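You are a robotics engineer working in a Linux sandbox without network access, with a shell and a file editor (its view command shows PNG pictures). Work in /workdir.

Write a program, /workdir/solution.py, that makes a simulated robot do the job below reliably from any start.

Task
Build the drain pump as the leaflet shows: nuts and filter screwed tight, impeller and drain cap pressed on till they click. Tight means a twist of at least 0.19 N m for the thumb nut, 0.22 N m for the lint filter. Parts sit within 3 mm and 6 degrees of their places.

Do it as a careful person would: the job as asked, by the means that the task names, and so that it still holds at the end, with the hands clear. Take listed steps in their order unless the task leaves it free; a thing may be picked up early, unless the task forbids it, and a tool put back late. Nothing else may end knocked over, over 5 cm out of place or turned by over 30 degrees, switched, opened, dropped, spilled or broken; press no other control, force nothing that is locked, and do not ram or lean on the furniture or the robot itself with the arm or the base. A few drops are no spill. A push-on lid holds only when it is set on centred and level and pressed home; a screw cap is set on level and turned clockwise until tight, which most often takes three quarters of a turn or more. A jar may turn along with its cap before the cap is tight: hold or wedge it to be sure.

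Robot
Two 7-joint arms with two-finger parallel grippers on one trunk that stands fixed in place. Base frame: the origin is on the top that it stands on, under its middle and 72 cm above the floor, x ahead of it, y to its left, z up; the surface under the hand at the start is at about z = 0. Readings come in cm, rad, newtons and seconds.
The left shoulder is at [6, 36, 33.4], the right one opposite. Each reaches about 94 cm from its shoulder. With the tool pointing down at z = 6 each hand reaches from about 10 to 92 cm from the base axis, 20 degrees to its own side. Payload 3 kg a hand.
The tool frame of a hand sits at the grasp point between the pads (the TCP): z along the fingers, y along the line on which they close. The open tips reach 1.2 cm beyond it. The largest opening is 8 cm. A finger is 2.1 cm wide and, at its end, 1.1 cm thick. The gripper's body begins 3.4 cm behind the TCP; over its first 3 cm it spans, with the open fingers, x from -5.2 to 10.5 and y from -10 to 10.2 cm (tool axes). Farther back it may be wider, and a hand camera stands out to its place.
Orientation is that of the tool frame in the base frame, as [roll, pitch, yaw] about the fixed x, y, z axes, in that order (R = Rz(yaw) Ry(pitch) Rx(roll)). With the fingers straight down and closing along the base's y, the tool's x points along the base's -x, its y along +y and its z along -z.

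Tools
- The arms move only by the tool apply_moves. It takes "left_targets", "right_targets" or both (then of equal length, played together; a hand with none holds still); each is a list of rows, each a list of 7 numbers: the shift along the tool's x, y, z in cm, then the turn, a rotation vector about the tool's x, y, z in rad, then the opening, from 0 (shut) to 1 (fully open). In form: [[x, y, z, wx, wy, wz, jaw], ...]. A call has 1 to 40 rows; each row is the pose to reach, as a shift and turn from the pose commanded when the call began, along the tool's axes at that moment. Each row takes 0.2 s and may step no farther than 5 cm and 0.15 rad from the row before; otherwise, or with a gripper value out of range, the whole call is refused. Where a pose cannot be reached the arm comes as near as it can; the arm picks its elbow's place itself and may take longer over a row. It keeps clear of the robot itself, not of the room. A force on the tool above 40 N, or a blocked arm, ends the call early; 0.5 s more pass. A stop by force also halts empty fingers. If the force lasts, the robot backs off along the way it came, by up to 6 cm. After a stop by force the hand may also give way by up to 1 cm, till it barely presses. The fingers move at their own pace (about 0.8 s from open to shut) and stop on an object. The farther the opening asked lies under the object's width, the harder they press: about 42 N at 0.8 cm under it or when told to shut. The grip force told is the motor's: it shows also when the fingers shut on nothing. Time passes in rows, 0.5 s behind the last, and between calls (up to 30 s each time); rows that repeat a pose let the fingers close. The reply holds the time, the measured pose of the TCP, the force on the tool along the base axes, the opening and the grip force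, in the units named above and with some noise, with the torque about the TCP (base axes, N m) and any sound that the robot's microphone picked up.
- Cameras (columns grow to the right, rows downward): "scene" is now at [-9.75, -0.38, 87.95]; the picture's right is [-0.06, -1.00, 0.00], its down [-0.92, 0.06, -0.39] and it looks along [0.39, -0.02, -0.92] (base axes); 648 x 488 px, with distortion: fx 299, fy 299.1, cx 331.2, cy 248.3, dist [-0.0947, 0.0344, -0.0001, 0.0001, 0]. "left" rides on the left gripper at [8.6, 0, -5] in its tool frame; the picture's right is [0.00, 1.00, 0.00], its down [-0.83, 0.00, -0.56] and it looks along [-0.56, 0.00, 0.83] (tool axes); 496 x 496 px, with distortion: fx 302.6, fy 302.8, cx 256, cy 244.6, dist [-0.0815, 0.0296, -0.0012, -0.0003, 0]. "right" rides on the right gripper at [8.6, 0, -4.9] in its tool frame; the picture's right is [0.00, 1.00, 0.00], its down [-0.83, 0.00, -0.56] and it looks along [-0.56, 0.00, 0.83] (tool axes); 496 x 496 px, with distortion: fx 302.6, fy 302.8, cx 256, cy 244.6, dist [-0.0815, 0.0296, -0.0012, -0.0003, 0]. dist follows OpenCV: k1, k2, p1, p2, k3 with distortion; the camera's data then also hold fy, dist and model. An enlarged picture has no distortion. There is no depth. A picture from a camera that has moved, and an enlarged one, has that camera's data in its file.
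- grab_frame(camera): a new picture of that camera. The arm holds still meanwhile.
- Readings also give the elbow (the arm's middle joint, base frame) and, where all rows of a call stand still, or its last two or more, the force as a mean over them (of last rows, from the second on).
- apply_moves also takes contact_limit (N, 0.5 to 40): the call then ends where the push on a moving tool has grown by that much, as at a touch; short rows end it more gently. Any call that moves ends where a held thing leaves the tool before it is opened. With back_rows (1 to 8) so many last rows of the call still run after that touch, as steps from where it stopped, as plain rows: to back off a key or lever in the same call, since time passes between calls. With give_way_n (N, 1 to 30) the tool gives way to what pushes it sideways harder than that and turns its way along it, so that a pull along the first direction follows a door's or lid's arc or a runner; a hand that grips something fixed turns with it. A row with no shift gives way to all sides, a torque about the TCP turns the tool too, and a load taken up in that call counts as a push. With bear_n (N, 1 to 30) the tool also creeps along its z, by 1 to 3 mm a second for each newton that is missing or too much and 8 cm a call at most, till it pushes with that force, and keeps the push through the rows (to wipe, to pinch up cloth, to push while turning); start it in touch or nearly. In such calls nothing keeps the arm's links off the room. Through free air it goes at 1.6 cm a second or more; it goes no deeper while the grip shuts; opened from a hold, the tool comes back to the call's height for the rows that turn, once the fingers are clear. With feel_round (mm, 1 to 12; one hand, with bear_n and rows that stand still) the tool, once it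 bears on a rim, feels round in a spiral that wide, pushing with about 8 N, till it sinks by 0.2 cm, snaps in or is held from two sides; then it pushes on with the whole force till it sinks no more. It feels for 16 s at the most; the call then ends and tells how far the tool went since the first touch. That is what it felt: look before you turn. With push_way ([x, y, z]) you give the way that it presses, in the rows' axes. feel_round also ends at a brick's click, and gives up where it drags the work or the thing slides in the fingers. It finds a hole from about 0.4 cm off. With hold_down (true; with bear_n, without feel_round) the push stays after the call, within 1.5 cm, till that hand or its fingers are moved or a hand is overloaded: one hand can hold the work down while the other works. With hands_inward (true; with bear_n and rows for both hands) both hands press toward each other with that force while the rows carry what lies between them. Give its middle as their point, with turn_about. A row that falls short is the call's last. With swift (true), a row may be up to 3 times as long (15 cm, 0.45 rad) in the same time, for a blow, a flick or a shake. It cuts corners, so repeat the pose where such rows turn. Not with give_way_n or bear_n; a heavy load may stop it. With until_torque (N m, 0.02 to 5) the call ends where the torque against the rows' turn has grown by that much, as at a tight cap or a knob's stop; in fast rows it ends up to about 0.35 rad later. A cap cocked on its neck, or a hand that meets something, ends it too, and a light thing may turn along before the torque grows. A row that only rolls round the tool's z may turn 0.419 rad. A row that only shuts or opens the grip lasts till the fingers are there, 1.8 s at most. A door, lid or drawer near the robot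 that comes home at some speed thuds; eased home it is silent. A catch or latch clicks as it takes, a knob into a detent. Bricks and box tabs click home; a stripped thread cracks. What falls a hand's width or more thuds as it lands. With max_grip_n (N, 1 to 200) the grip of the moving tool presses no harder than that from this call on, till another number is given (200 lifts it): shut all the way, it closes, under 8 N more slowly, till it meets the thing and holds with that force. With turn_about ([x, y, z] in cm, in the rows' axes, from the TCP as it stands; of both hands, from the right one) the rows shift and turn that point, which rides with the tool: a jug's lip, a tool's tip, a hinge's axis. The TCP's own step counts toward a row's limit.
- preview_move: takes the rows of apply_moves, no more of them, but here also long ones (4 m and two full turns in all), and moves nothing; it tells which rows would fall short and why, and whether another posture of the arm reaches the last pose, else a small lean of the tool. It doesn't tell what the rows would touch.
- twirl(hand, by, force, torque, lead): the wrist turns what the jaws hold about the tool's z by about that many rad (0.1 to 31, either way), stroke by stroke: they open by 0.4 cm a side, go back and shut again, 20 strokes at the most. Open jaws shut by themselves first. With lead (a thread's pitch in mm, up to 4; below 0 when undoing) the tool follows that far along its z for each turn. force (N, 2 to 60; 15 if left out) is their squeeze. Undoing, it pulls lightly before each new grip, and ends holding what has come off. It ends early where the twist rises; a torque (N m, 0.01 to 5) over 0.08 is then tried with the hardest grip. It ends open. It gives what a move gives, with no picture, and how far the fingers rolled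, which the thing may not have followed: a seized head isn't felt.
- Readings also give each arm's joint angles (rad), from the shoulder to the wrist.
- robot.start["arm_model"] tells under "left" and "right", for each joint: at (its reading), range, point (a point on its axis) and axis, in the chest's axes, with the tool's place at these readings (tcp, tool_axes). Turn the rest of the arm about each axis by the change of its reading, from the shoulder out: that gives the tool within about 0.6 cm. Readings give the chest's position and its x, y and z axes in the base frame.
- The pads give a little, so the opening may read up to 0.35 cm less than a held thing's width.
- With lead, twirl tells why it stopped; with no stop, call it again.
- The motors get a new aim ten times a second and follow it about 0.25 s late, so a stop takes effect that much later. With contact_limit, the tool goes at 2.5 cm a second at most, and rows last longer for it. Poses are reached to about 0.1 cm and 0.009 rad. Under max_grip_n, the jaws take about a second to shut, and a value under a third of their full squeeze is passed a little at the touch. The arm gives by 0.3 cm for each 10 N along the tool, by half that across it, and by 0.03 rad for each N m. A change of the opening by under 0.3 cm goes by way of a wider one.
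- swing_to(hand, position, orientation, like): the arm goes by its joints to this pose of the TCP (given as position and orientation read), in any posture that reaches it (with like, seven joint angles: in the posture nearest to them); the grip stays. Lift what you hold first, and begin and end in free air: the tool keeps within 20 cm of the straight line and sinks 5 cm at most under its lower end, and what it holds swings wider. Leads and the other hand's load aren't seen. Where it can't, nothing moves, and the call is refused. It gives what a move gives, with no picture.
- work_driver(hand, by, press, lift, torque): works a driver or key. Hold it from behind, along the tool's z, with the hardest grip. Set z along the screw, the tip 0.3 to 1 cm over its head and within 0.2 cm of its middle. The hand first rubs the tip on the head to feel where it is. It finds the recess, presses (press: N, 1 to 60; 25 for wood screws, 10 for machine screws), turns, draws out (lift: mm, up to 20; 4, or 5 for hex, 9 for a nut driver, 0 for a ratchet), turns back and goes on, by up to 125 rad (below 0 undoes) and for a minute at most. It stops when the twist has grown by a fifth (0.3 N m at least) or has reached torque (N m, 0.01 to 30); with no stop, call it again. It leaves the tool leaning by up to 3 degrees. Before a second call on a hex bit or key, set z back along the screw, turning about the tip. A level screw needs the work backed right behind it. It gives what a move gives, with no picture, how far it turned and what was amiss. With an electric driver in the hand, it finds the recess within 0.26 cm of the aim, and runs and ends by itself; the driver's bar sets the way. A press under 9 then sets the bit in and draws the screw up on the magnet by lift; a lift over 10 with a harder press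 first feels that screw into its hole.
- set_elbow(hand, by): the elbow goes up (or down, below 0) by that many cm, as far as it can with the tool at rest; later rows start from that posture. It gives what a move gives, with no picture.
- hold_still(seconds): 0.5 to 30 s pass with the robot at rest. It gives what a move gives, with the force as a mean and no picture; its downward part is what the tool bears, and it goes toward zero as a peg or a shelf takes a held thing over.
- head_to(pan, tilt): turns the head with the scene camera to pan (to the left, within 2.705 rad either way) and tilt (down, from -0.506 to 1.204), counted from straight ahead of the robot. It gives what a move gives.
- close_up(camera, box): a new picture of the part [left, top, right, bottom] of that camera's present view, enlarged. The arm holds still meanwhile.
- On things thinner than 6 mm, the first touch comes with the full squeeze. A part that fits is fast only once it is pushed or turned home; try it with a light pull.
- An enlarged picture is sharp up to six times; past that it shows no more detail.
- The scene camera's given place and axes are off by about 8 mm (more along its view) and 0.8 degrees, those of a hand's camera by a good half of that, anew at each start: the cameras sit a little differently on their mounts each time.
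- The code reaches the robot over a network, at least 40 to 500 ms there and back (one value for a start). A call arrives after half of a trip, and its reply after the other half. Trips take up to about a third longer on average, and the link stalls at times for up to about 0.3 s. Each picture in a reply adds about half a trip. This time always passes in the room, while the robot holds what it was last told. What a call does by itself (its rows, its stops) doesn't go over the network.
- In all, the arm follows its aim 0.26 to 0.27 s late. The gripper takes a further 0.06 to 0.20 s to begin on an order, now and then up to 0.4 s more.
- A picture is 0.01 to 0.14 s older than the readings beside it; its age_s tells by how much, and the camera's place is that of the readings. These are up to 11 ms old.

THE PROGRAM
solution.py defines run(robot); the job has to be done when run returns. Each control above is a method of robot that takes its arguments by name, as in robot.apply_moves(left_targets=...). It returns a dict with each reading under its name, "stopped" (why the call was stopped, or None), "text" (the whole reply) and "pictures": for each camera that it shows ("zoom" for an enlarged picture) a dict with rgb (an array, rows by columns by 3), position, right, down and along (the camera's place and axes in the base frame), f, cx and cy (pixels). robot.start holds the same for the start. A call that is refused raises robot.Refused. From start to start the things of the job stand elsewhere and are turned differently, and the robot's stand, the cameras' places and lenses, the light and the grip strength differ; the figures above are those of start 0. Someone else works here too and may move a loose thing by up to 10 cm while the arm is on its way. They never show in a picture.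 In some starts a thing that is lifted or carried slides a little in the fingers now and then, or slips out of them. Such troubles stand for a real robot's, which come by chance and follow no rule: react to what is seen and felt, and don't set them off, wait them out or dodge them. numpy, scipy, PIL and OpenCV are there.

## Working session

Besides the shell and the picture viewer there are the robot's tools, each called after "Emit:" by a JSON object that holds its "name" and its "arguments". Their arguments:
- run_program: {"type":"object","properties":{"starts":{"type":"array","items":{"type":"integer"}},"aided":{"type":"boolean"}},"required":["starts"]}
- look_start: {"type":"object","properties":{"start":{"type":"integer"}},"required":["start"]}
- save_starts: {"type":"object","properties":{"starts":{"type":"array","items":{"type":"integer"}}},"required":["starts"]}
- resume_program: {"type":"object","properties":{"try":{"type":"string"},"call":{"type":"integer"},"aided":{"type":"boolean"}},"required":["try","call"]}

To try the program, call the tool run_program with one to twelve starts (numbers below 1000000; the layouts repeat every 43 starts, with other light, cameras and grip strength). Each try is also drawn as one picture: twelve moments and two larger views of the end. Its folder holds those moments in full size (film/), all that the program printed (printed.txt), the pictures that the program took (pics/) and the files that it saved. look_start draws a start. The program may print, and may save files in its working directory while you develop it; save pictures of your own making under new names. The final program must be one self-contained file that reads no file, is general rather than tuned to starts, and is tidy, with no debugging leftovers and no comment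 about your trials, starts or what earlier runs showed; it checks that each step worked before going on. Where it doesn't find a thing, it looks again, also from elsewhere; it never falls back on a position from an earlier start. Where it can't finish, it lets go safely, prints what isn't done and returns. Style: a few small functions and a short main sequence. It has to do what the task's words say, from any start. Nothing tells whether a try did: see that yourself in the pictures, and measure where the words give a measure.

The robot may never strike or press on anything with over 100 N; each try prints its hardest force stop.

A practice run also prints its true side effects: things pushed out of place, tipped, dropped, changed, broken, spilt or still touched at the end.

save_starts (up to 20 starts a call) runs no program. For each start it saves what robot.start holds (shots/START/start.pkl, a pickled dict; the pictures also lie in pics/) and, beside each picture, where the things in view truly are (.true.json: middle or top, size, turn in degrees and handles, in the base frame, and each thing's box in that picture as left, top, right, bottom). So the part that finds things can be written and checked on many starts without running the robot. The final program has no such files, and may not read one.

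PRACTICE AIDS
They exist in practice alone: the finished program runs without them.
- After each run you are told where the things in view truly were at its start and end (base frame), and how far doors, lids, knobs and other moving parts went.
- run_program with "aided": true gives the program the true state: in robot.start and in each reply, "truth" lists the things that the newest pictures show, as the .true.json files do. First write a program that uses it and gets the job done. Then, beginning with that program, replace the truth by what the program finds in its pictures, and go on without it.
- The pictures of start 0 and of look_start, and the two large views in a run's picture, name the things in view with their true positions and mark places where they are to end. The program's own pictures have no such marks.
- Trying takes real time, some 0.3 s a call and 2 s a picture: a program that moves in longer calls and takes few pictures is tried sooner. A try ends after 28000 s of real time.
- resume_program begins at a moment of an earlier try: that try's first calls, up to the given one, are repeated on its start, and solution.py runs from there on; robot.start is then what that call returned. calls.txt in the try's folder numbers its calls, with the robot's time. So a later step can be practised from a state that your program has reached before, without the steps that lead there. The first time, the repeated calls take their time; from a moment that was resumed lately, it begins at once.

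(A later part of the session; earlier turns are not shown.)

```bash
cd /workdir && cat src/d_room.py src/e_sight.py
```

```text
# ---------------------------------------------------------------- keeping clear

class Room:
    """A height map of everything that an arm must not touch."""
    CELL, CORNER, SIZE = .25, np.array([-20, -100]), (440, 800)

    def __init__(self, clouds, wall):
        self.heights = np.zeros(self.SIZE, np.float32)
        self.heights[int((wall - self.CORNER[0]) / self.CELL):] = 99
        points = np.vstack(clouds)
        cells = np.clip((points[:, :2] - self.CORNER) / self.CELL + .5, 0, np.subtract(self.SIZE, 1)).astype(int)
        np.maximum.at(self.heights, tuple(cells.T), points[:, 2])
        self.widened = {}

    def above(self, points, margin):
        """How far the points are over whatever stands within the margin of them."""
        if margin not in self.widened:
            size = 2 * round(margin / self.CELL) + 1
            kernel = cv2.getStructuringElement(cv2.MORPH_ELLIPSE if margin < 3 else cv2.MORPH_RECT, (size, size))
            self.widened[margin] = cv2.dilate(self.heights, kernel)
        cells = (points[..., :2] - self.CORNER) / self.CELL
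        return points[..., 2] - lookup(self.widened[margin], cells[..., 0], cells[..., 1])

    def headroom(self, arm, joints, margin=1., held=np.zeros((0, 3))):
        """For each posture, how far the hand's body, what it holds and the links are clear of the map and the other arm."""
        tools, pivots, _ = arm.chain(joints)
        hand = carry(tools, np.vstack([HAND * [1, -arm.outward, 1], held]))
        forearm = np.linspace(pivots[:, 3], pivots[:, 5], 7, axis=1)
        links = np.concatenate([forearm, carry(tools, np.array([[0, 0, -15], [0, 0, -21]]))], 1)
        upper_arm = (hand - (6, -34.5 * arm.outward, 33.4)).clip(None, (999, 999, 0))
        return np.min([self.above(hand, margin).min(1), self.above(links, 5.5).min(1) - 6,
                       norm(upper_arm).min(1) - 14.3 - margin / 2], 0)


def column(x, y, radius, height):
    grid = np.mgrid[-radius:radius:.25, -radius:radius:.25].reshape(2, -1).T
    grid = grid[norm(grid) <= radius]
    return np.c_[grid + (x, y), np.full(len(grid), height)]


def raised(arm, tool, height, slant):
    """A pose higher up than another; near the other arm's shoulder it slants away from that."""
    rise, away = max(0, height - tool[2, 3]), tool[:2, 3] - (6, -36 * arm.outward)
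    return shift(*unit(away) * np.clip(30 - norm(away), 0, slant * rise), rise) @ tool


def route(arm, room, tool, joints, load):
    """The lowest way to a pose: straight up, by the joints across, straight down.  None if there is none."""
    def clear(start, end, margin, air=None):
        headroom = room.headroom(arm, np.linspace(start, end, 30 if air else 8), margin, load)
        return headroom.min() > (air or min(0, headroom[0] - .5))

    ends = np.array([[raised(arm, end, height, slant) for end in (arm.tool, tool)]
                     for height, slant in product(range(0, 46, 3), (0, .4, .9))])
    ends = ends[np.sort(np.unique(ends, axis=0, return_index=True)[1])]
    postures, possible = arm.solve(ends.reshape(-1, 4, 4), np.tile([arm.joints, joints], (len(ends), 1)))
    postures, possible = postures.reshape(-1, 2, 7), possible.reshape(-1, 2)
    here = ends[:, 0, 2, 3] == arm.tool[2, 3]
    postures[here, 0], possible[here, 0] = arm.joints, True
    for margin, air in (2., 2.5), (1., .7):
        for way, (up, over) in zip(ends[possible.all(1)], postures[possible.all(1)]):
            if clear(up, over, margin, air) and clear(arm.joints, up, .25) and clear(joints, over, .25):
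                return *way, over

# ---------------------------------------------------------------- seeing

class Camera:
    """A camera, with the error of its mount as far as that is known."""

    def __init__(self, robot, name, arm=None):
        self.robot, self.name, self.arm, self.error = robot, name, arm, np.eye(4)
        self.lens = robot.start["pictures"][name]
        self.mount = inv(arm.tool) @ picture_pose(self.lens) if arm else picture_pose(self.lens)

    def aim(self, pan):
        """Turns the head down at the table."""
        self.robot.head_to(pan=pan, tilt=1.166)
        self.mount = picture_pose(self.robot.grab_frame(camera=self.name)["pictures"][self.name])

    def look(self, point, radius):
        """An enlarged picture of what lies within the radius of a point."""
        lens, size = self.lens, np.array(self.lens["rgb"].shape[1::-1])
        local = carry(inv(self.arm.tool @ self.mount if self.arm else self.mount), np.array([point]))[0]
        ray = local[:2] / local[2]
        middle = ray * (1 + lens["dist"][0] * min(ray @ ray, 1)) * lens["f"] + (lens["cx"], lens["cy"])
        half = size / 2 * np.clip(2 * radius * lens["f"] / local[2] / size.min(), 1 / 6, 1)
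        middle = np.clip(middle, half, size - half)
        reply = self.robot.close_up(camera=self.name, box=np.r_[middle - half, middle + half].astype(int).tolist())
        return View(reply["pictures"]["zoom"], self)


def picture_pose(picture):
    return pose(picture["position"], rotvec(np.column_stack([picture[key] for key in ("right", "down", "along")])))


class View:
    """A picture, the place it was taken from, and the fingers that show in it."""

    def __init__(self, picture, camera):
        self.camera, self.told = camera, picture_pose(picture)
        self.f, self.middle = picture["f"], np.array([picture["cx"], picture["cy"]])
        self.rgb = cv2.GaussianBlur(picture["rgb"].astype(np.float32), (0, 0), 1.)
        self.tone = 16 * np.sqrt(self.rgb + 4)
        self.size = np.array(self.rgb.shape[1::-1])
        self.screens = moved(fingers(camera.arm.gap), camera.arm.tool) if camera.arm else []

    @property
    def place(self):
        return self.told @ self.camera.error

    def pixels(self, points):
        local = carry(inv(self.place), points)
        return local[..., :2] / local[..., 2:] * self.f + self.middle

    def shows(self, points):
        pixels = self.pixels(points)
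        return ((pixels > 3) & (pixels < self.size - 4)).all(-1)

    def colours(self, points):
        pixels = self.pixels(points)
        return np.log(lookup(self.rgb, pixels[..., 1], pixels[..., 0]) + 4)

    def ground(self, pixels, height):
        """Where the rays through some pixels meet a level plane."""
        rays = np.insert((pixels - self.middle) / self.f, 2, 1, axis=-1) @ self.place[:3, :3].T
        return self.place[:3, 3] + rays * (height - self.place[2, 3]) / rays[..., 2:]

    def outline(self, shape, place, others=()):
        """The edges of a shape that show: their points in its frame, their pixels and their normals."""
        eye = self.place[:3, 3]
        edges = np.vstack([body.edges(carry(inv(place), eye[None])[0]) for body in shape])
        points, pixels = carry(place, edges[:, 0]), self.pixels(carry(place, edges[:, 0]))
        shown = self.shows(points)
        for body in shape:
            shown[shown] = ~body.hides(edges[shown, 0], carry(inv(place), eye[None])[0])
        for body in [*others, *self.screens]:
            shown[shown] = ~body.hides(points[shown], eye)
        along = unit(self.pixels(carry(place, edges[:, 0] + .01 * edges[:, 1])) - pixels)
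        return edges[shown, 0], pixels[shown], along[shown, ::-1] * (1, -1)

    def steps(self, pixels, normals, reach):
        """How far along each normal the nearest good edge lies, and how strong it is."""
        ticks = np.arange(-np.ceil(reach) - 1, np.ceil(reach) + 1.1, .5)
        spots = pixels[:, None] + normals[:, None] * ticks[:, None]
        profile = sum(cv2.remap(self.tone, (spots + side * normals[:, None, ::-1] * (1, -1)).astype(np.float32), None,
                                cv2.INTER_LINEAR, borderMode=cv2.BORDER_REPLICATE) for side in (-2, 0, 2)) / 3
        slope = norm(profile[:, 2:] - profile[:, :-2])
        left, here, right = slope[:, :-2], slope[:, 1:-1], slope[:, 2:]
        merit = ((here > left) & (here >= right)) * np.minimum(here, 12) * np.exp(-(ticks[2:-2] / reach) ** 2)
        best = np.arange(len(pixels)), merit.argmax(1)
        offset = ticks[2:-2][best[1]] + (left - right)[best] / np.minimum(4 * (left + right - 2 * here)[best], -1e-6)
        return np.clip(offset, -reach - 1, reach + 1), np.where(merit[best] > 0, here[best], 0)

    def grain(self, scale, low, high):
        """The edge direction in a window, as its doubled angle, at a scale of so many cells a pixel."""
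        frame = np.array([[scale, 0, -low[0] * scale], [0, scale, -low[1] * scale]])
        window = cv2.warpAffine(cv2.GaussianBlur(self.tone, (0, 0), .4 / scale), frame,
                                tuple(((high - low) * scale).astype(int)), borderMode=cv2.BORDER_REPLICATE)
        slope = cv2.Sobel(window, -1, 1, 0, scale=.25) + 1j * cv2.Sobel(window, -1, 0, 1, scale=.25)
        doubled = (slope ** 2).sum(2) / ((abs(slope) ** 2).sum(2) + 30)
        return cv2.GaussianBlur(np.dstack([doubled.real, doubled.imag]).astype(np.float32), (0, 0), .8)


def match(view, shape, places, reach, others=()):
    """Slides the shape in each of some places over the picture; gives the places where it fits best first."""
    middle = skin(shape).mean(0)
    radius = norm(skin(shape) - middle).max()
    centres = carry(np.array(places), middle[None])[:, 0]
    per_cm = view.f / carry(inv(view.place), centres)[:, 2].mean()
    scale, spots = min(1, (9 + 20 / radius) / per_cm), view.pixels(centres)
    half, slide = int(1.3 * radius * per_cm * scale), int(reach * per_cm * scale) + 1
    low = spots.min(0) - (half + slide + 1) / scale
    grain = view.grain(scale, low, spots.max(0) + (half + slide + 3) / scale)
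    found = []
    for place, centre, spot in zip(places, centres, spots):
        _, pixels, normals = view.outline(shape, place, others)
        cell = np.round((spot - low) * scale).astype(int)
        cells = np.clip(np.round((pixels - low) * scale).astype(int) - cell + half, 0, 2 * half)
        pattern = np.zeros((2 * half + 1, 2 * half + 1, 2), np.float32)
        pattern[cells[:, 1], cells[:, 0]] = np.c_[normals[:, 0] ** 2 - normals[:, 1] ** 2, 2 * normals.prod(1)]
        x, y = cell - half - slide
        window = grain[y:y + 2 * (half + slide) + 1, x:x + 2 * (half + slide) + 1]
        _, score, _, best = cv2.minMaxLoc(cv2.matchTemplate(window, pattern, cv2.TM_CCORR))
        moved = view.ground(spot + (np.array(best) - slide) / scale, centre[2]) - centre
        found.append((score / (norm(pattern).sum() + 20), pose(moved) @ place))
    return [place for _, place in sorted(found, key=lambda entry: -entry[0])]


def refine(views, shape, place, play, others=(), reach=.25, camera=None, axes=np.eye(4)):
    """Fits the shape's edges to the pictures; gives its place and the share of its edges that were seen.

    play: how far it may be off along and about the axes.  With a camera, its mount is fitted too.
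    """
    play = np.r_[play, [.5, .5, .8, .012, .012, .012] if camera else []] + 1e-9
    start, error, middle = place, camera and camera.error, carry(place, skin(shape).mean(0)[None])[0]
    frame = pose(middle, rotvec(axes))

    def apply(change):
        if camera:
            camera.error = error @ pose(change[6:9], change[9:])
        return frame @ pose(change[:3], change[3:6]) @ inv(frame) @ start

    def misses(change, seen):
        trial = apply(change)
        return np.concatenate([((view.pixels(carry(trial, points)) - pixels) * normals).sum(1) / span
                               for view, points, pixels, normals, span in seen])

    change = np.zeros(len(play))
    for within in reach * np.array([1, .7, .5, .35, .25, .2]):
        place, seen, strength = apply(change), [], []
        for view in views:
            points, pixels, normals = view.outline(shape, place, others)
            span = max(1.5, within * view.f / norm(view.place[:3, 3] - middle))
            if len(points) > 12:
                offsets, strong = view.steps(pixels, normals, span)
                seen.append((view, points, pixels + normals * offsets[:, None], normals, span))
                strength.append(np.clip((strong - 1) / 4, 0, 1))
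        if not seen:
            return start, 0.
        miss, strength = misses(change, seen), np.concatenate(strength)
        slope = np.array([misses(change + 1e-4 * step, seen) - miss for step in np.eye(len(play))]).T * 1e4
        step = 0 * change
        for _ in range(6):
            weight = strength / (1 + (4 * (miss + slope @ step)) ** 2)
            normal = slope.T @ (slope * weight[:, None]) + np.diag(play ** -2)
            step = -np.linalg.solve(normal, slope.T @ (weight * miss) + change / play ** 2)
        change = change + step
    return apply(change), (strength / (1 + (2 * (miss + slope @ step)) ** 4)).sum() / (len(miss) + 5)


def calibrate(views, motor):
    """Finds the motor, and the error of the camera's mount, from pictures of it taken from several sides."""
    camera, others = views[0].camera, moved(COILS, motor)
    rough = [match(view, MOTOR, [motor @ spin(yaw) for yaw in range(-6, 7, 2)], 3, others)[0] for view in views]
    marks = np.array([[0, 0, 7], [0, ROD, 15], [0, -ROD, 15], [7, 8, 1], [7, -8, 1], [-5, 8, 1], [-5, -8, 1]])
    aims = [view.pixels(carry(refine([view], MOTOR, place, [1, 1, 1, .02, .02, .03], moved(COILS, place), reach=.5)[0], marks))
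            for view, place in zip(views, rough)]

    def misses(x):
        camera.error = pose(x[3:6], x[6:])
        place = shift(*x[:2]) @ motor @ spin(x[2])
        return np.concatenate([(view.pixels(carry(place, marks)) - aim).ravel() for view, aim in zip(views, aims)] + [
            x[3:] / [.2, .2, .3, .005, .005, .005]])

    best = optimize.least_squares(misses, np.zeros(9), loss="soft_l1").x
    misses(best)
    motor = shift(*best[:2]) @ motor @ spin(best[2])
    return refine(views, MOTOR, motor, [.3, .3, .05, .002, .002, .02], moved(COILS, motor), .3, camera)
```

```bash
cd /workdir && cat src/f_parts.py src/g_cell.py src/h_find.py
```

```text
# ---------------------------------------------------------------- the parts

WOOD, BLUE, PAPER = (180, 150, 110), (82, 93, 100), (180, 170, 150)      # in the light that the parts' colours hold for


@dataclass(eq=False)
class Part:
    name: str
    shape: list
    colour: tuple
    girth: tuple              # from which height to which it is widest, and how wide
    lies: tuple               # the tilts at which it can lie on its side
    hold: np.ndarray          # the tool's pose on it when it goes in
    width: float              # the fingers' gap then
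    seat: np.ndarray          # its place on the motor
    mouth: float              # how far over its seat it first meets the pump
    drop: float               # how far over its seat the hand has brought it in
    yaws: tuple               # the headings over the motor at which the hand has room
    period: int = 1           # the turn about its axis after which it is the same
    onto: list = None         # the shape of the part that guides it, if that is not the motor
    place: np.ndarray = None  # where it was last known to be
    lost: bool = True
    mounted: bool = False

    def __post_init__(self):
        self.skin = skin(self.shape)
        self.middle = np.array([0, 0, self.skin[:, 2].max() / 2])
        self.radius = norm(self.skin - self.middle).max()
        self.plain = .72 - .03 * self.radius      # the share of its edges that leaves no doubt; big parts have faint ones
        self.two_sided = self.shape in (SEAL, RED_RING, GREEN_RING)

    def centre(self, place=None):
        return carry(self.place if place is None else place, self.middle[None])[0]

    @property
    def tilt(self):
        return angle(self.place[:3, 2], UP)


def pinch(height, yaw=0, pitch=0, across=0.):
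    """The tool's pose with its fingertips at a height on the part's axis."""
    return shift(z=height) @ hand_down(yaw, pitch) @ shift(-across, 0, -1.15)


def parts_in_order():
    between, around = (78, 102, 258, 282), tuple(range(0, 360, 15))
    return [
        Part("rotor", ROTOR, (50, 46, 43), (.2, 3.2, 1.92), (92,),
             pinch(6.1), .74, shift(z=2.2), 4.2, 1.55, between),
        Part("bearing", BEARING, (134, 100, 39), (.6, 1.6, 2.8), (55, 90),
             pinch(1.05, 0, -10, .45), 2.8, shift(z=5.6), 3.6, 2.4, between, onto=ROTOR),
        Part("shaft seal", SEAL, (58, 91, 145), (0, .9, 2.2), (90,),
             pinch(.42, 0, -10, .45), 2.2, shift(z=7.2), 2., 1.3, between, onto=ROTOR),
        Part("impeller", IMPELLER, (164, 133, 52), (0, 1.3, 3.8), (90, 150),
             pinch(.9, 45), 2.2, shift(z=8.1), 1.1, .7, between, 90, onto=ROTOR),
        Part("red seal", RED_RING, (159, 64, 52), (0, .4, 5.8), (),
             pinch(0, 0, -9, .45), 5.8, shift(z=6.2), 3.8, 2.88, between),
        Part("housing", HOUSING, (90, 90, 84), (4, 7.5, 5.8), (90,),
             pinch(6.2, 90), 5.8, shift(z=6.6), 2., 0, (90, 270), 360),
        *(Part(side + " nut", NUT, (74, 70, 67), (1.2, 2.4, 2.45), (70, 90),
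               pinch(1.35), 2.45, shift(0, y, 14.1), 1.22, .55, around) for side, y in (("left", ROD), ("right", -ROD))),
        Part("green seal", GREEN_RING, (64, 115, 70), (0, .4, 5.8), (),
             pinch(0), 5.8, shift(z=14.1), .62, .2, between, onto=HOUSING),
        Part("filter", FILTER, (189, 180, 160), (3.7, 4.7, 5.8), (74,),
             pinch(5.9), 1.25, shift(z=10.83), 3.9, 1, around, 180, onto=HOUSING),
        Part("drain cap", CAP, (159, 75, 28), (0, 1.7, 1.8), (90,),
             pinch(.9, 0, 35, -.3), 1.8, shift(z=6.6) @ pose(NIPPLE), 1, .6, (20, 25, 30), onto=HOUSING)]


# ---------------------------------------------------------------- the workplace

class Cell:
    """The robot, and what is known of the things around it.  One arm works while the other is parked."""

    def __init__(self, robot):
        self.robot, self.parts = robot, parts_in_order()
        self.arms = [Arm(robot, "left"), Arm(robot, "right")]
        self.cameras = {arm: Camera(robot, arm.side, arm) for arm in self.arms}
        self.scene = Camera(robot, "scene")
        self.motor = self.board = self.leaflet = self.arm = self.held = self.in_hand = None

    def pump(self, without=None):
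        """The shape of what is built so far, in the motor's frame."""
        return MOTOR + [body for part in self.parts if part.mounted and part is not without
                        for body in moved(part.shape, part.seat)]

    def loose(self, without=None):
        """The parts that are known to lie about."""
        return [part for part in self.parts if not part.lost and not part.mounted and part not in (without, self.held)]

    def on_board(self, points):
        """How far some points are inside the board's edge."""
        local = carry(inv(self.board), points)
        return np.minimum(local - BOARD[0].low, BOARD[0].high - local)[:, :2].min(1)

    def nearer_arm(self, point):
        return self.arms[int(point[1] < 0)]

    def ground(self):
        """The map of what a loose part can stand on."""
        return Room([carry(self.board, skin(BOARD + RAILS)), carry(self.motor, skin(MOTOR[1:2]))], wall=89)

    def room(self, arm, without=None, pump=True):
        clouds = [carry(self.board, skin(BOARD + RAILS + CUP)), carry(self.leaflet, skin(LEAFLET)), column(0, 0, 4, 99),
                  column(6, 36 * arm.outward, 9.5, 42), column(6, -36 * arm.outward, 9.5, 99), column(12, -74 * arm.outward, 12, 99)]
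        if pump:
            clouds.append(carry(self.motor, skin(self.pump() + COILS)))
        for part in self.loose(without):
            clouds += [carry(shift(x, y) @ part.place, part.skin) for x in (-.2, .2) for y in (-.2, .2)]
        return Room(clouds, wall=self.leaflet[0, 3] + 4)

    def load(self, gap):
        """The fingers and what they hold, as points in the tool frame."""
        return np.vstack([skin(fingers(gap))] + ([carry(self.in_hand, self.held.skin[::5])] if self.held else []))

    def check(self, reply, touch=False):
        """Raises trouble if the held part has slipped out, or a move was cut short that was not meant to touch."""
        if self.held and (self.arm.gap < .3 or "left the tool" in (reply["stopped"] or "")):
            part, self.held = self.held, None
            part.place, part.lost = self.arm.tool @ self.in_hand, True
            part.mounted = norm((part.place - self.motor @ part.seat)[:2, 3]) < 1
            raise Trouble(f"the {part.name} slipped out of the fingers")
        if reply["stopped"] and not touch:
            raise Trouble(reply["stopped"])

    def move(self, tool, **options):
        self.check(self.arm.go(tool, **options))
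        if norm((self.arm.tool - tool)[:3, 3]) > .8:
            self.arm.shunned.append(tool)
            raise Trouble(f"the {self.arm.side} arm falls short")

    def travel(self, arm, tools, costs=0., room=None, over=0.):
        """Takes the hand to a height over the handiest of some poses that it has room for, and tells which."""
        if arm is not self.arm:
            self.park()
            self.arm = arm
        room, load, tools = room or self.room(arm), self.load(arm.gap if self.held else arm.opening), np.array(tools)
        joints, fit = postures(arm, room, tools, load)
        costs = costs + fit + .15 * norm(joints - arm.joints)
        for detour in None, ready(arm):
            if detour is not None:
                self.follow(route(arm, room, detour, arm.solve(detour[None])[0][0], load), detour)
            for index in np.argsort(costs)[:min(8, np.isfinite(costs).sum())]:
                if way := route(arm, room, shift(z=over) @ tools[index], joints[index], load):
                    self.follow(way, shift(z=over) @ tools[index])
                    return index
        raise Trouble(f"the {arm.side} arm finds no way there")

    def follow(self, way, tool):
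        if not way:
            raise Trouble(f"the {self.arm.side} arm is hemmed in")
        up, over, joints = way
        if up[2, 3] > self.arm.tool[2, 3] + .1 or not self.held and abs(self.arm.gap - self.arm.opening) > .5:
            self.move(up)
        if abs(joints - self.arm.joints).max() > .3:
            self.check(self.arm.swing(over, joints))
        elif over[2, 3] > tool[2, 3] + .1:
            self.move(over)
        self.move(tool, hold=1)

    def clear_the_view(self):
        for arm in self.arms:
            self.arm = arm
            self.move(pose((42, arm.tool[1, 3], 40), rotvec(arm.tool)), step=4.5)
            self.move(ready(arm), step=4.5)
            self.check(arm.swing(parked(arm), arm.solve(parked(arm)[None])[0][0]))
        self.arm = None

    def park(self):
        if self.arm:
            self.travel(self.arm, [parked(self.arm)])
        self.arm = None


def ready(arm):
    return shift(44, 36 * arm.outward, 38) @ hand_down(180)


def parked(arm):
    return shift(10, 76 * arm.outward, 38) @ hand_down(180 + 85 * arm.outward)


def postures(arm, room, tools, load):
    """Joint angles for some tool poses, and how tight each is; endless where the arm has no room or reach."""
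    joints, tightness = np.zeros((len(tools), 7)), np.full(len(tools), np.inf)
    for swivel in 0, .6, -.6:
        todo = np.flatnonzero(np.isinf(tightness))
        if len(todo):
            joints[todo], possible = arm.solve(tools[todo], swivel=swivel)
            todo = todo[possible & (norm((arm.chain(joints[todo])[1][:, 5] - arm.pivots[0])[:, :2]) > 22)]
            for margin, air, cost in (1., -15, np.inf), (.25, .04, 3), (.5, .04, 1), (1., .04, .4), (2., .04, 0):
                if len(todo):
                    todo = todo[room.headroom(arm, joints[todo], margin, load) > air]
                    tightness[todo] = cost + abs(swivel) + .5 * (joints[todo, 5] < .2)
    for tool in arm.shunned:
        tightness += 5 * np.exp(-(norm((tools - tool)[:, :3, 3]) / 5) ** 2 - (norm(rotvec(tools @ inv(tool))) / .35) ** 2)
    return joints, tightness


# ---------------------------------------------------------------- finding things

def find_motor(views, guesses, reach, shape=MOTOR, camera=None):
    """The motor's place near one of some guesses, and how well it fits."""
    motor = match(views[0], shape, guesses, reach)[0]
    motor = match(views[0], shape, [motor @ spin(yaw) for yaw in range(-9, 10, 3)], 1.5, moved(COILS, motor))[0]
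    return refine(views, shape, motor, [1, 1, 0, 0, 0, .05], moved(COILS, motor), .8, camera)


def likeness(cell, view, colour):
    """How like a colour each pixel is, once the light on the table is allowed for."""
    table = view.ground(np.mgrid[0:1:30j, 0:1:30j].reshape(2, -1).T * view.size, 0)
    table = table[table[:, 0] <= max(48, np.percentile(table[:, 0], 20))]
    light = np.median(view.colours(table) - np.log(np.where(cell.on_board(table)[:, None] > 0, BLUE, WOOD) + 4), 0)
    red, green, blue = (np.log(view.rgb + 4) - light - np.log(np.add(colour, 4))).transpose(2, 0, 1)
    return np.exp(-((red + green + blue) / 2.4) ** 2 - ((red - green) / .12) ** 2 - ((blue - green) / .2) ** 2)


def find_leaflet(cell, view):
    """The leaflet's place: where a strip of paper as wide as it stands on the table."""
    spots, paper = np.mgrid[48:70, -35:36, 0:1].reshape(3, -1).T, likeness(cell, view, PAPER)
    strips = spots[:, None] + np.outer(np.linspace(-20.5, 20.5, 30), (0, 1, 0))
    shares = np.array([(lookup(paper, *view.pixels(strips + (x, 0, z)).T[::-1]) * view.shows(strips + (x, 0, z)).T).mean(0)
                       for x, z in ((-9.3, .8), (-8.8, 2.2), (-8.2, 4), (-11.2, 0), (-12.2, 0))])
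    return refine([view], LEAFLET, pose(spots[((1, 1, 1, -1, -1) @ shares).argmax()]), [2, 2, 0, 0, 0, .1], reach=2)[0]


def survey(cell):
    """Finds the motor, the board and the leaflet with the scene camera, and gives its pictures of the table."""
    for pan in 0, .3, -.3:
        cell.scene.aim(pan)
        views = [cell.scene.look((33, y, 0), 22) for y in (0, 33, -33)]
        guesses = [shift(x, y, 1) for x in (22, 30, 38) for y in range(-24, 25, 8)]
        cell.motor, score = find_motor(views, guesses, 5, camera=cell.scene)
        print('   survey %.2f' % score)  # dev
        if score > .5:
            board = match(views[0], BOARD + RAILS + CUP, [cell.motor], 10)[0]
            cell.board = refine(views, BOARD + RAILS + CUP, board, [1, 1, 0, 0, 0, .05], reach=1)[0]
            cell.leaflet = find_leaflet(cell, cell.scene.look((58, 0, 0), 38))
            return views
    raise Trouble("the motor is not to be seen")


def look_from(cell, arm, point, distance, radius, yaw=None, pitches=(0, 20, -15, 40)):
    """A hand camera's picture of a point, with the camera's side toward yaw if it can be."""
    turns = np.array([(around, pitch) for pitch in pitches for around in range(0, 360, 15)])
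    tools = [pose(point) @ hand_down(*turn) @ shift(z=-distance) for turn in turns]
    costs = abs(turns[:, 1] - pitches[0]) / 20 + (0 if yaw is None else abs((turns[:, 0] - yaw + 180) % 360 - 180) / 15)
    cell.travel(arm, tools, costs)
    return cell.cameras[arm].look(point, radius)


def calibrate_hand(cell, arm):
    for distance in 20, 24:
        views = [look_from(cell, arm, cell.motor[:3, 3] + 7 * UP, distance, 11, yaw, (pitch, 10))
                 for yaw, pitch in ((90, 0), (180, 25), (270, 0))]
        motor, score = calibrate(views, cell.motor)
        print('   calib', arm.side, '%.2f' % score, motor[:3, 3], '%.2f' % heading(motor[:3, 0]))  # dev
        if score > .45:
            cell.motor = motor
            return
        cell.cameras[arm].error = np.eye(4)
        refind_motor(cell, arm)
    raise Trouble(f"the {arm.side} camera does not make out the motor")


def refind_motor(cell, arm):
    """Looks for the motor afresh, for it stands loose and may have been pushed or turned."""
    for yaw, enough in (90, .5), (270, .47), (180, .43), (0, .38):
        view = look_from(cell, arm, cell.motor[:3, 3] + 7 * UP, 26, 19, yaw)
        for reach, turns in (1, [0]), (11, range(-40, 41, 8)):
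            motor, score = find_motor([view], [cell.motor @ spin(turn) for turn in turns], reach, cell.pump())
            print('   refind %.2f' % score, motor[:3, 3], '%.2f' % heading(motor[:3, 0]))  # dev
            if score > enough:
                cell.motor = motor
                return
    raise Trouble("the motor is not to be seen")


def surroundings(cell, part, spot, reach):
    """The bodies within reach of a spot that may hide some of a part."""
    near = [other for other in cell.loose(part) if norm(other.centre() - spot) < reach + other.radius]
    pump = moved(cell.pump(part) + COILS, cell.motor) if norm(spot - cell.motor[:3, 3]) < reach + 15 else []
    return moved(BOARD, cell.board) + pump + [body for other in near for body in moved(other.shape, other.place)]


def promise(cell, part, view, spots):
    """How likely it is that what shows at some spots is a part that lies about, and not something known."""
    eye, pixels = view.place[:3, 3], view.pixels(spots)
    free = (spots[:, 0] > 2) & (spots[:, 0] < cell.leaflet[0, 3] + 4) & (norm(abs(spots[:, :2]) - (6, 36)) > 9)
    free &= ~LEAFLET[0].moved(cell.leaflet).hides(view.ground(pixels, 0), eye)
    for body in surroundings(cell, part, UP, 99) + view.screens:
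        free[free] = ~body.hides(spots[free], eye)
    for other in cell.loose(part):
        free &= norm(view.ground(pixels, other.centre()[2]) - other.centre()) > other.girth[2] / 2 + .3
    doubtful = MOTOR[1].moved(cell.motor).hides(view.ground(pixels, 1), eye)
    for arm in cell.arms:
        if arm is not view.camera.arm:
            doubtful |= (norm(np.cross(arm.links() - eye, unit(spots - eye)[:, None])) < 7.5).any(1)
    return free * np.where(doubtful, .25, 1)


def sightings(cell, part, views):
    """The spots in some views that stand out by a part's colour, each with its view, the plainest first."""
    found, kept = [], []
    for view in views:
        like = likeness(cell, view, part.colour)
        size = .25 * part.girth[2] * view.f / norm(view.place[:3, 3] - view.ground(view.middle, 0))
        blobs = cv2.GaussianBlur(like, (0, 0), size) - cv2.GaussianBlur(like, (0, 0), 2.5 * size)
        peaks = (blobs == ndimage.maximum_filter(blobs, int(5 * size))) & (blobs > .03)
        pixels = np.argwhere(peaks)[:, ::-1]
        spots = view.ground(pixels, 1 + np.mean(part.girth[:2]))
        room = (np.minimum(pixels, view.size - pixels).min(1) / size - 1).clip(0, 4) / 4
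        found += zip(blobs[peaks] * room * promise(cell, part, view, spots), spots, [view] * len(spots))
    for strength, spot, view in sorted(found, key=lambda entry: -entry[0]):
        if strength > .01 and all(norm(spot - other) > 1.5 for other, _ in kept):
            kept.append((spot, view))
    return kept


def resting(part, spot, floor, tilt):
    """The places in which a part may lie over a spot."""
    places = []
    for azimuth in range(0, 360, 20) if tilt % 180 else [0]:
        for turn in range(0, part.period, 45 if tilt % 180 else 15):
            place = spin(azimuth) @ tip(tilt) @ spin(turn)
            place = shift(*(spot - part.centre(place))[:2]) @ place
            places.append(shift(z=floor - carry(place, part.skin)[:, 2].min()) @ place)
    return places


def polish(cell, part, views, place):
    """Fits a part to some views from nearly the right place; one that stands level is put on its floor."""
    others, turn = surroundings(cell, part, part.centre(place), 6), .2 * (part.period > 1)
    place, score = refine(views, part.shape, place, [.5, .5, .3, .15, .15, turn], others, .3)
    if angle(place[:3, 2], UP) > 90 and part.two_sided:
        place = place @ pose(2 * part.middle) @ tip(180)
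    if angle(place[:3, 2], UP) < 7:
        foot = carry(place, part.skin[part.skin[:, 2] < .02]) * (1, 1, 0)
        height = part.middle[2] - np.percentile(cell.ground().above(foot, 0), 10)
        if part.centre(place)[2] > height + 3:
            return place, score
        level = pose(views[0].ground(views[0].pixels(part.centre(place)[None])[0], height) - part.middle)
        level, level_score = refine(views, part.shape, level @ spin(heading(place[:3, 0])), [.5, .5, .01, 0, 0, turn], others, .3)
        if level_score > score - .08 or angle(place[:3, 2], UP) < 4:
            return level, level_score
    return place, score


def locate(cell, part, views, spot, reach, tilts):
    """How a part lies within reach of a spot, with one of some tilts, and how well that fits the views."""
    others, fits = surroundings(cell, part, spot, reach + 4), []
    floors = np.unique(np.round(-cell.ground().above(column(*spot[:2], reach, 0), 0), 1))
    for tilt in tilts:
        for floor in np.unique(floors[[0, -1] if tilt % 180 == 0 else [len(floors) // 2]]):
            for place in match(views[0], part.shape, resting(part, spot, floor, tilt), reach, others)[:2]:
                if tilt % 180 or part.period > 1:
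                    centre, rolls = pose(part.centre(place)), (-15, 0, 15) if tilt % 180 and part.period > 1 else (0,)
                    turned = [centre @ spin(turn) @ inv(centre) @ place @ spin(roll) for turn in range(-9, 10, 3) for roll in rolls]
                    place = match(views[0], part.shape, turned, .5, others)[0]
                place, _ = refine(views[:1], part.shape, place, [.5, .5, .05, .15, .15, .2 * (part.period > 1)], others, .3)
                fits.append(polish(cell, part, views, place))
    return max(fits, key=lambda fit: fit[1])


def make_out(cell, part, views, spot, reach):
    """Like locate, but for any way of lying."""
    fits = [polish(cell, part, views, part.place)]
    for tilts in (0,) if part.two_sided else (0, 180), (20, *part.lies):
        fits.append(locate(cell, part, views, spot, reach, tilts))
        place, score = max(fits, key=lambda fit: fit[1])
        if score > part.plain and not 5 < angle(place[:3, 2], UP) < 175:
            break
    return place, score


def candidates(cell, part, views, tilts, count):
    """The places at which a part may show in some views, each with its merit, the best first."""
    fits = []
    for spot, view in sightings(cell, part, views)[:count]:
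        place, score = locate(cell, part, [view], spot, 1 + part.girth[2] / 3, tilts)
        score *= promise(cell, part, view, part.centre(place)[None])[0] > 0
        fits.append((place, score - .04 * len(fits)))
        if score > part.plain:
            break
    return sorted(fits, key=lambda fit: -fit[1])


def note_parts(cell, views):
    """Notes where the parts lie: first those that stand upright, then the others.  The rotor, much like a nut, is last."""
    for upright, enough in (True, .56), (False, .42):
        for part in sorted(cell.parts, key=lambda part: part.shape is ROTOR):
            fits = part.lost and candidates(cell, part, views, (0,) if upright else (20, 180, *part.lies), 4)
            if fits and fits[0][1] > enough:
                part.place, part.lost = fits[0][0], False
                print('   noted', part.name, '%.2f' % fits[0][1], part.centre(), round(part.tilt))  # dev


def lookouts(cell, spot):
    """Sets of pictures: from the head around a spot, then of the whole table, then from the hands, piece by piece."""
    cell.park()
    yield [cell.scene.look(spot, 14)]
    yield [cell.scene.look((x, y, 0), 15) for x in (22, 44) for y in range(-48, 49, 24)]
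    pieces = np.array([spot * [1, 1, 0], *product((17, 33, 49), range(-54, 55, 18), [0])])
    hidden = (abs(pieces[:, 1]) > 50) & (pieces[:, 0] < 40)
    for piece in pieces[np.argsort(np.minimum(norm(pieces - spot), np.where(hidden, 15, 999)), kind="stable")]:
        try:
            yield [look_from(cell, cell.nearer_arm(piece), piece, 27, 15, heading(piece - cell.motor[:3, 3]))]
        except Trouble as trouble:
            print("Cannot look there:", trouble)


def prepare(cell):
    """Gets to know the workplace and the errors of the cameras."""
    cell.clear_the_view()
    views, seen = survey(cell), cell.motor
    for arm in sorted(cell.arms, key=lambda arm: arm is cell.nearer_arm(seen[:3, 3])):
        calibrate_hand(cell, arm)
    error = cell.motor @ inv(seen)
    cell.scene.error = inv(views[0].told) @ error @ views[0].place
    cell.board, cell.leaflet = error @ cell.board, error @ cell.leaflet
    note_parts(cell, views)
```

```bash
cd /workdir && cat src/i_handle.py
```

```text
# ---------------------------------------------------------------- picking up

@dataclass
class Grip:
    arm: Arm
    tool: np.ndarray
    width: float
    final: bool               # whether the part can go in as it is held


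@contextmanager
def trying(grip):
    """A grip that ends in trouble is the last choice from then on."""
    try:
        yield
    except Trouble:
        grip.arm.shunned.append(grip.tool)
        raise


def seatings(base, part, in_hand, height):
    """The tool poses that hold a part at a height over its seat, turned so that the hand has room."""
    seat, tool = base @ shift(z=height) @ part.seat, inv(in_hand)
    turns = [0] if part.period == 360 else np.array(part.yaws) - heading(tool[:3, 0])
    return np.array([seat @ spin(turn) @ tool for turn in turns])


def final_grips(cell, part, arm, place):
    """The tool poses on an upright part from which the arm can go on to put it in, and what is bad about each."""
    room, load = cell.room(arm, part, pump=False), skin(fingers(part.width))
    holds = [spin(turn) @ part.hold for turn in range(0, 360, np.clip(part.period, 10, 180))]
    usable = [np.isfinite(postures(arm, room, seatings(cell.motor, part, inv(hold), 5), load)[1]).any()
              for hold in holds[:2 if part.period == 360 else 1]]
    return [(shift(z=rise) @ place @ hold, 10 * rise) for hold, use in zip(holds, usable * len(holds)) if use
            for rise in ((0, .14) if part.shape in RINGS else (0,))]


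def cross_grips(part, room):
    """The tool poses that close level across a part however it lies, and what is bad about each."""
    low, high, width = part.girth
    band, lean = carry(part.place, np.linspace(low, high, 20)[:, None] * UP), heading(part.place[:3, 2])
    offsets = np.array([shift(-across, 0, -depth) for across in np.linspace(-.6, .6, 7)
                        for depth in np.linspace(0, 1 + (high - low) / 2, 16)])
    pads, body = skin(fingers(width + 1.2)), carry(part.place, part.skin[::3])
    for yaw, pitch in product(range(0, 360, 15) if part.tilt < 6 else (lean, lean + 180), np.linspace(*PITCHES, 9)):
        tools = pose(band.mean(0)) @ hand_down(yaw, pitch) @ offsets
        x, _, z = carry(inv(tools), band).T
        touch = ((abs(x) < .8) & (abs(z - .3) < .78)).mean(0) * (high - low)
        x, y, z = carry(inv(tools), body).T
        fitting = (touch > .2) & (z.min(0) > -3.2) & ((abs(y) * (abs(x) < 1.1) * (z < 1.2)).max(0) < width / 2 + .15)
        righted = pitch + part.tilt * np.cos(np.radians(yaw - lean))
        left = abs(righted - np.clip(righted, *PITCHES))
        costs = left / 4 + (abs(pitch) + abs(righted)) / 80 + abs(offsets[:, 0, 3]) + 4 * (min(high - low, .9) - touch).clip(0)
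        for margin in .25, .5:
            fitting[fitting] = room.above(carry(tools[fitting], pads), margin).min(1) > .04
            if fitting.any():
                yield tools[fitting][costs[fitting].argmin()], costs[fitting].min()


def plan_grip(cell, part):
    """The handiest grip on a part: one in which it can go in, or else one for setting it up elsewhere."""
    plans = []
    for final in (True, False) if part.tilt < 1 else (False,):
        if any(cost < 8 for cost, _ in plans):
            break
        width = part.width if final else part.girth[2]
        crossing = [] if final else list(cross_grips(part, cell.room(cell.arms[0], part)))
        for arm in cell.arms:
            choice = final_grips(cell, part, arm, part.place) if final else crossing
            if choice:
                tools, costs = map(np.array, zip(*choice))
                joints, tightness = postures(arm, cell.room(arm, part), tools, skin(fingers(width + 1.2)))
                costs = costs + tightness + .15 * norm(joints - arm.joints) + 2 * (arm is not cell.arm)
                if np.isfinite(costs).any():
                    plans.append((costs.min() + 5 * (not final), Grip(arm, tools[costs.argmin()], width, final)))
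    return min(plans, key=lambda plan: plan[0])[1] if plans else None


def examine(cell, part):
    """Finds from near by how a part lies, and gives the pictures; none if it is not where it was."""
    grip, spot, views = plan_grip(cell, part), part.centre(), []
    arm = grip.arm if grip else cell.nearer_arm(spot)
    yaw = heading(grip.tool[:3, 0] if grip else spot - cell.motor[:3, 3])
    for turn, enough in (0, part.plain), (70, part.plain - .15):
        views.insert(0, look_from(cell, arm, spot, 15, part.radius + 3.5, yaw + turn))
        place, score = make_out(cell, part, views, spot, 3)
        print('   far %.2f' % score, part.centre(place), round(angle(place[:3, 2], UP)))  # dev
        if score > enough:
            part.place = place
            return views
    part.lost = True


def search(cell, part):
    """Looks everywhere for a part, and gives near pictures of it."""
    refuted = []
    for views in lookouts(cell, cell.motor[:3, 3] + (10, 0, 0) if part.place is None else part.centre()):
        for tilts in (0,), (20, 180, *part.lies):
            for place, score in candidates(cell, part, views, tilts, 4)[:2]:
                print('   candidate %.2f' % score, part.centre(place), round(angle(place[:3, 2], UP)))  # dev
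                if score > .42 and sum(norm(part.centre(place) - spot) < 2 for spot in refuted) < 1 + (score > .6):
                    refuted.append(part.centre(place))
                    part.place, part.lost = place, False
                    if near := examine(cell, part):
                        return near
    raise Missing(f"the {part.name} is nowhere to be seen")


def make_room(cell, part):
    """Sets aside a neighbour that keeps the hand from a part, and gives the grip that this allows."""
    for other in sorted(cell.loose(part), key=lambda other: norm(other.centre() - part.centre()))[:4]:
        other.lost = True
        helps, other.lost = plan_grip(cell, part), False
        if helps and plan_grip(cell, other):
            take(cell, other, approach(cell, other))
            set_up(cell, other, away_from=part)
            if grip := plan_grip(cell, part):
                return grip
    raise Trouble(f"there is no room for the fingers at the {part.name}")


def approach(cell, part):
    """Looks at a part from nearer and nearer; ends with the open fingers over it, and gives the grip."""
    views = not part.lost and examine(cell, part) or search(cell, part)
    for _ in range(3):
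        grip = plan_grip(cell, part) or make_room(cell, part)
        grip.arm.opening, seen = grip.width + 1.2, part.place
        rise = carry(part.place, part.skin)[:, 2].max() + 3 - grip.tool[2, 3]
        with trying(grip):
            cell.travel(grip.arm, [grip.tool], room=cell.room(grip.arm, part), over=rise)
        views.insert(0, cell.cameras[grip.arm].look(part.centre(), part.radius + 1.5))
        part.place, score = polish(cell, part, views, seen)
        others = surroundings(cell, part, part.centre(), 6)
        print('   near %.2f %.2f' % (score, refine(views[:1], part.shape, part.place, [.05] * 3 + [0] * 3, others)[1]), part.centre(), round(part.tilt), grip.arm.side, 'final' if grip.final else 'cross', round(heading(grip.tool[:3, 0])))  # dev
        if refine(views[:1], part.shape, part.place, [.05] * 3 + [0] * 3, others)[1] < .4:
            break
        if angle(seen[:3, 2], part.place[:3, 2]) < 5 and norm(part.centre(seen) - part.centre()) < .3:
            turn = part.place @ inv(seen) if part.period > 1 and part.tilt < 1 else pose(part.centre() - part.centre(seen))
            return Grip(grip.arm, turn @ grip.tool, grip.width, grip.final)
    raise Trouble(f"the {part.name} is not where it was just seen")


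def take(cell, part, grip):
    arm = grip.arm
    with trying(grip):
        cell.move(shift(z=.8) @ grip.tool, contact_limit=8)
        cell.move(grip.tool, hold=1, contact_limit=8)
        settle(cell, grip.tool, .08)
        arm.go(arm.tool, opening=0)
        print('   gap', arm.gap, grip.width)  # dev
        if abs(arm.gap + .1 - grip.width) > .4:
            let_go(cell, widen=max(1, grip.width + 1 - arm.gap))
            raise Trouble(f"the fingers did not close on the {part.name}")
    cell.held, cell.in_hand = part, inv(arm.tool) @ part.place
    cell.in_hand[1, 3] -= carry(cell.in_hand, part.middle[None])[0, 1]
    cell.move(shift(z=3) @ arm.tool, step=1.5)


def let_go(cell, rise=4., widen=1.):
    arm, cell.held = cell.arm, None
    arm.ease()
    arm.go(arm.tool, opening=arm.gap + widen)
    cell.move(shift(z=rise) @ arm.tool, hold=1)


def free_spots(cell, part, away_from):
    """Level spots with room around them, the best first."""
    room, spots = cell.room(cell.arm, part), np.mgrid[16:52:2, -44:45:2, 0:1].reshape(3, -1).T.astype(float)
    local = carry(inv(cell.board), spots)
    edge = np.maximum(abs(local[:, 0] - 2) - 12.5, abs(local[:, 1]) - 31)
    spots[:, 2] = (edge < 0) * cell.board[2, 3]
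    free = sum(room.above(spots, margin) > -low for margin, low in ((4, .2), (6, 1.2), (6, 3.5), (9, 3.5), (12, 3.5)))
    costs = .05 * norm(spots - part.centre()) + .05 * norm(spots - cell.motor[:3, 3]) - free
    costs += .2 * (34 - norm(abs(spots[:, :2]) - (6, 36))).clip(0)
    if away_from:
        costs += (15 + part.radius - norm(spots - away_from.centre())).clip(0)
    fitting = (abs(edge) > part.radius + 1) & (room.above(spots, round(part.radius + 2.5)) > -.2)
    return spots[fitting][np.argsort(costs[fitting])]


def set_up(cell, part, away_from=None):
    """Puts the held part down on a free spot, as upright as the hand can turn it."""
    arm, axis = cell.arm, cell.in_hand[:3, 2]
    pitch = np.clip(np.degrees(np.arctan2(axis[0], -axis[2])), *PITCHES)
    room, load = cell.room(arm), cell.load(arm.gap + 1)
    for spot in free_spots(cell, part, away_from)[:60:3]:
        tools = [hand_down(yaw, pitch) for yaw in range(0, 360, 15)]
        tools = np.array([pose(spot - [*part.centre(tool @ cell.in_hand)[:2], carry(tool, load)[:, 2].min() - .1]) @ tool
                          for tool in tools])
        tightness = postures(arm, room, tools, load)[1]
        if tightness.min() < 2 and any(np.isfinite(postures(other, cell.room(other), np.array([tool for tool, _ in grips]), load[:0])[1]).any()
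                                       for other in cell.arms if (grips := final_grips(cell, part, other, pose(spot)))):
            tool = tools[cell.travel(arm, tools, room=room, over=2.5)]
            arm.go(shift(z=-.1) @ tool, step=.5, hold=1, contact_limit=3)
            part.place = arm.tool @ cell.in_hand
            print('   set up', part.centre(), round(part.tilt), '%.2f' % (arm.tool - tool)[2, 3])  # dev
            return let_go(cell)
    raise Trouble(f"there is no free spot for the {part.name}")


def pick_up(cell, part):
    """Takes a part in the grip in which it goes in, setting it up on a free spot first where that is needed."""
    for _ in range(6):
        grip = approach(cell, part)
        take(cell, part, grip)
        if grip.final:
            return
        set_up(cell, part)
    raise Trouble(f"the {part.name} does not stand up")


def settle(cell, tool, within=.045):
    """Takes out what friction has left of a move."""
    arm = cell.arm
    for _ in range(5):
        error = inv(arm.tool) @ tool
        if norm(error[:3, 3]) < within and norm(rotvec(error)) < .012:
            break
        cell.move(arm.tool @ pose(.6 * error[:3, 3], .6 * rotvec(error)), hold=1)
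```

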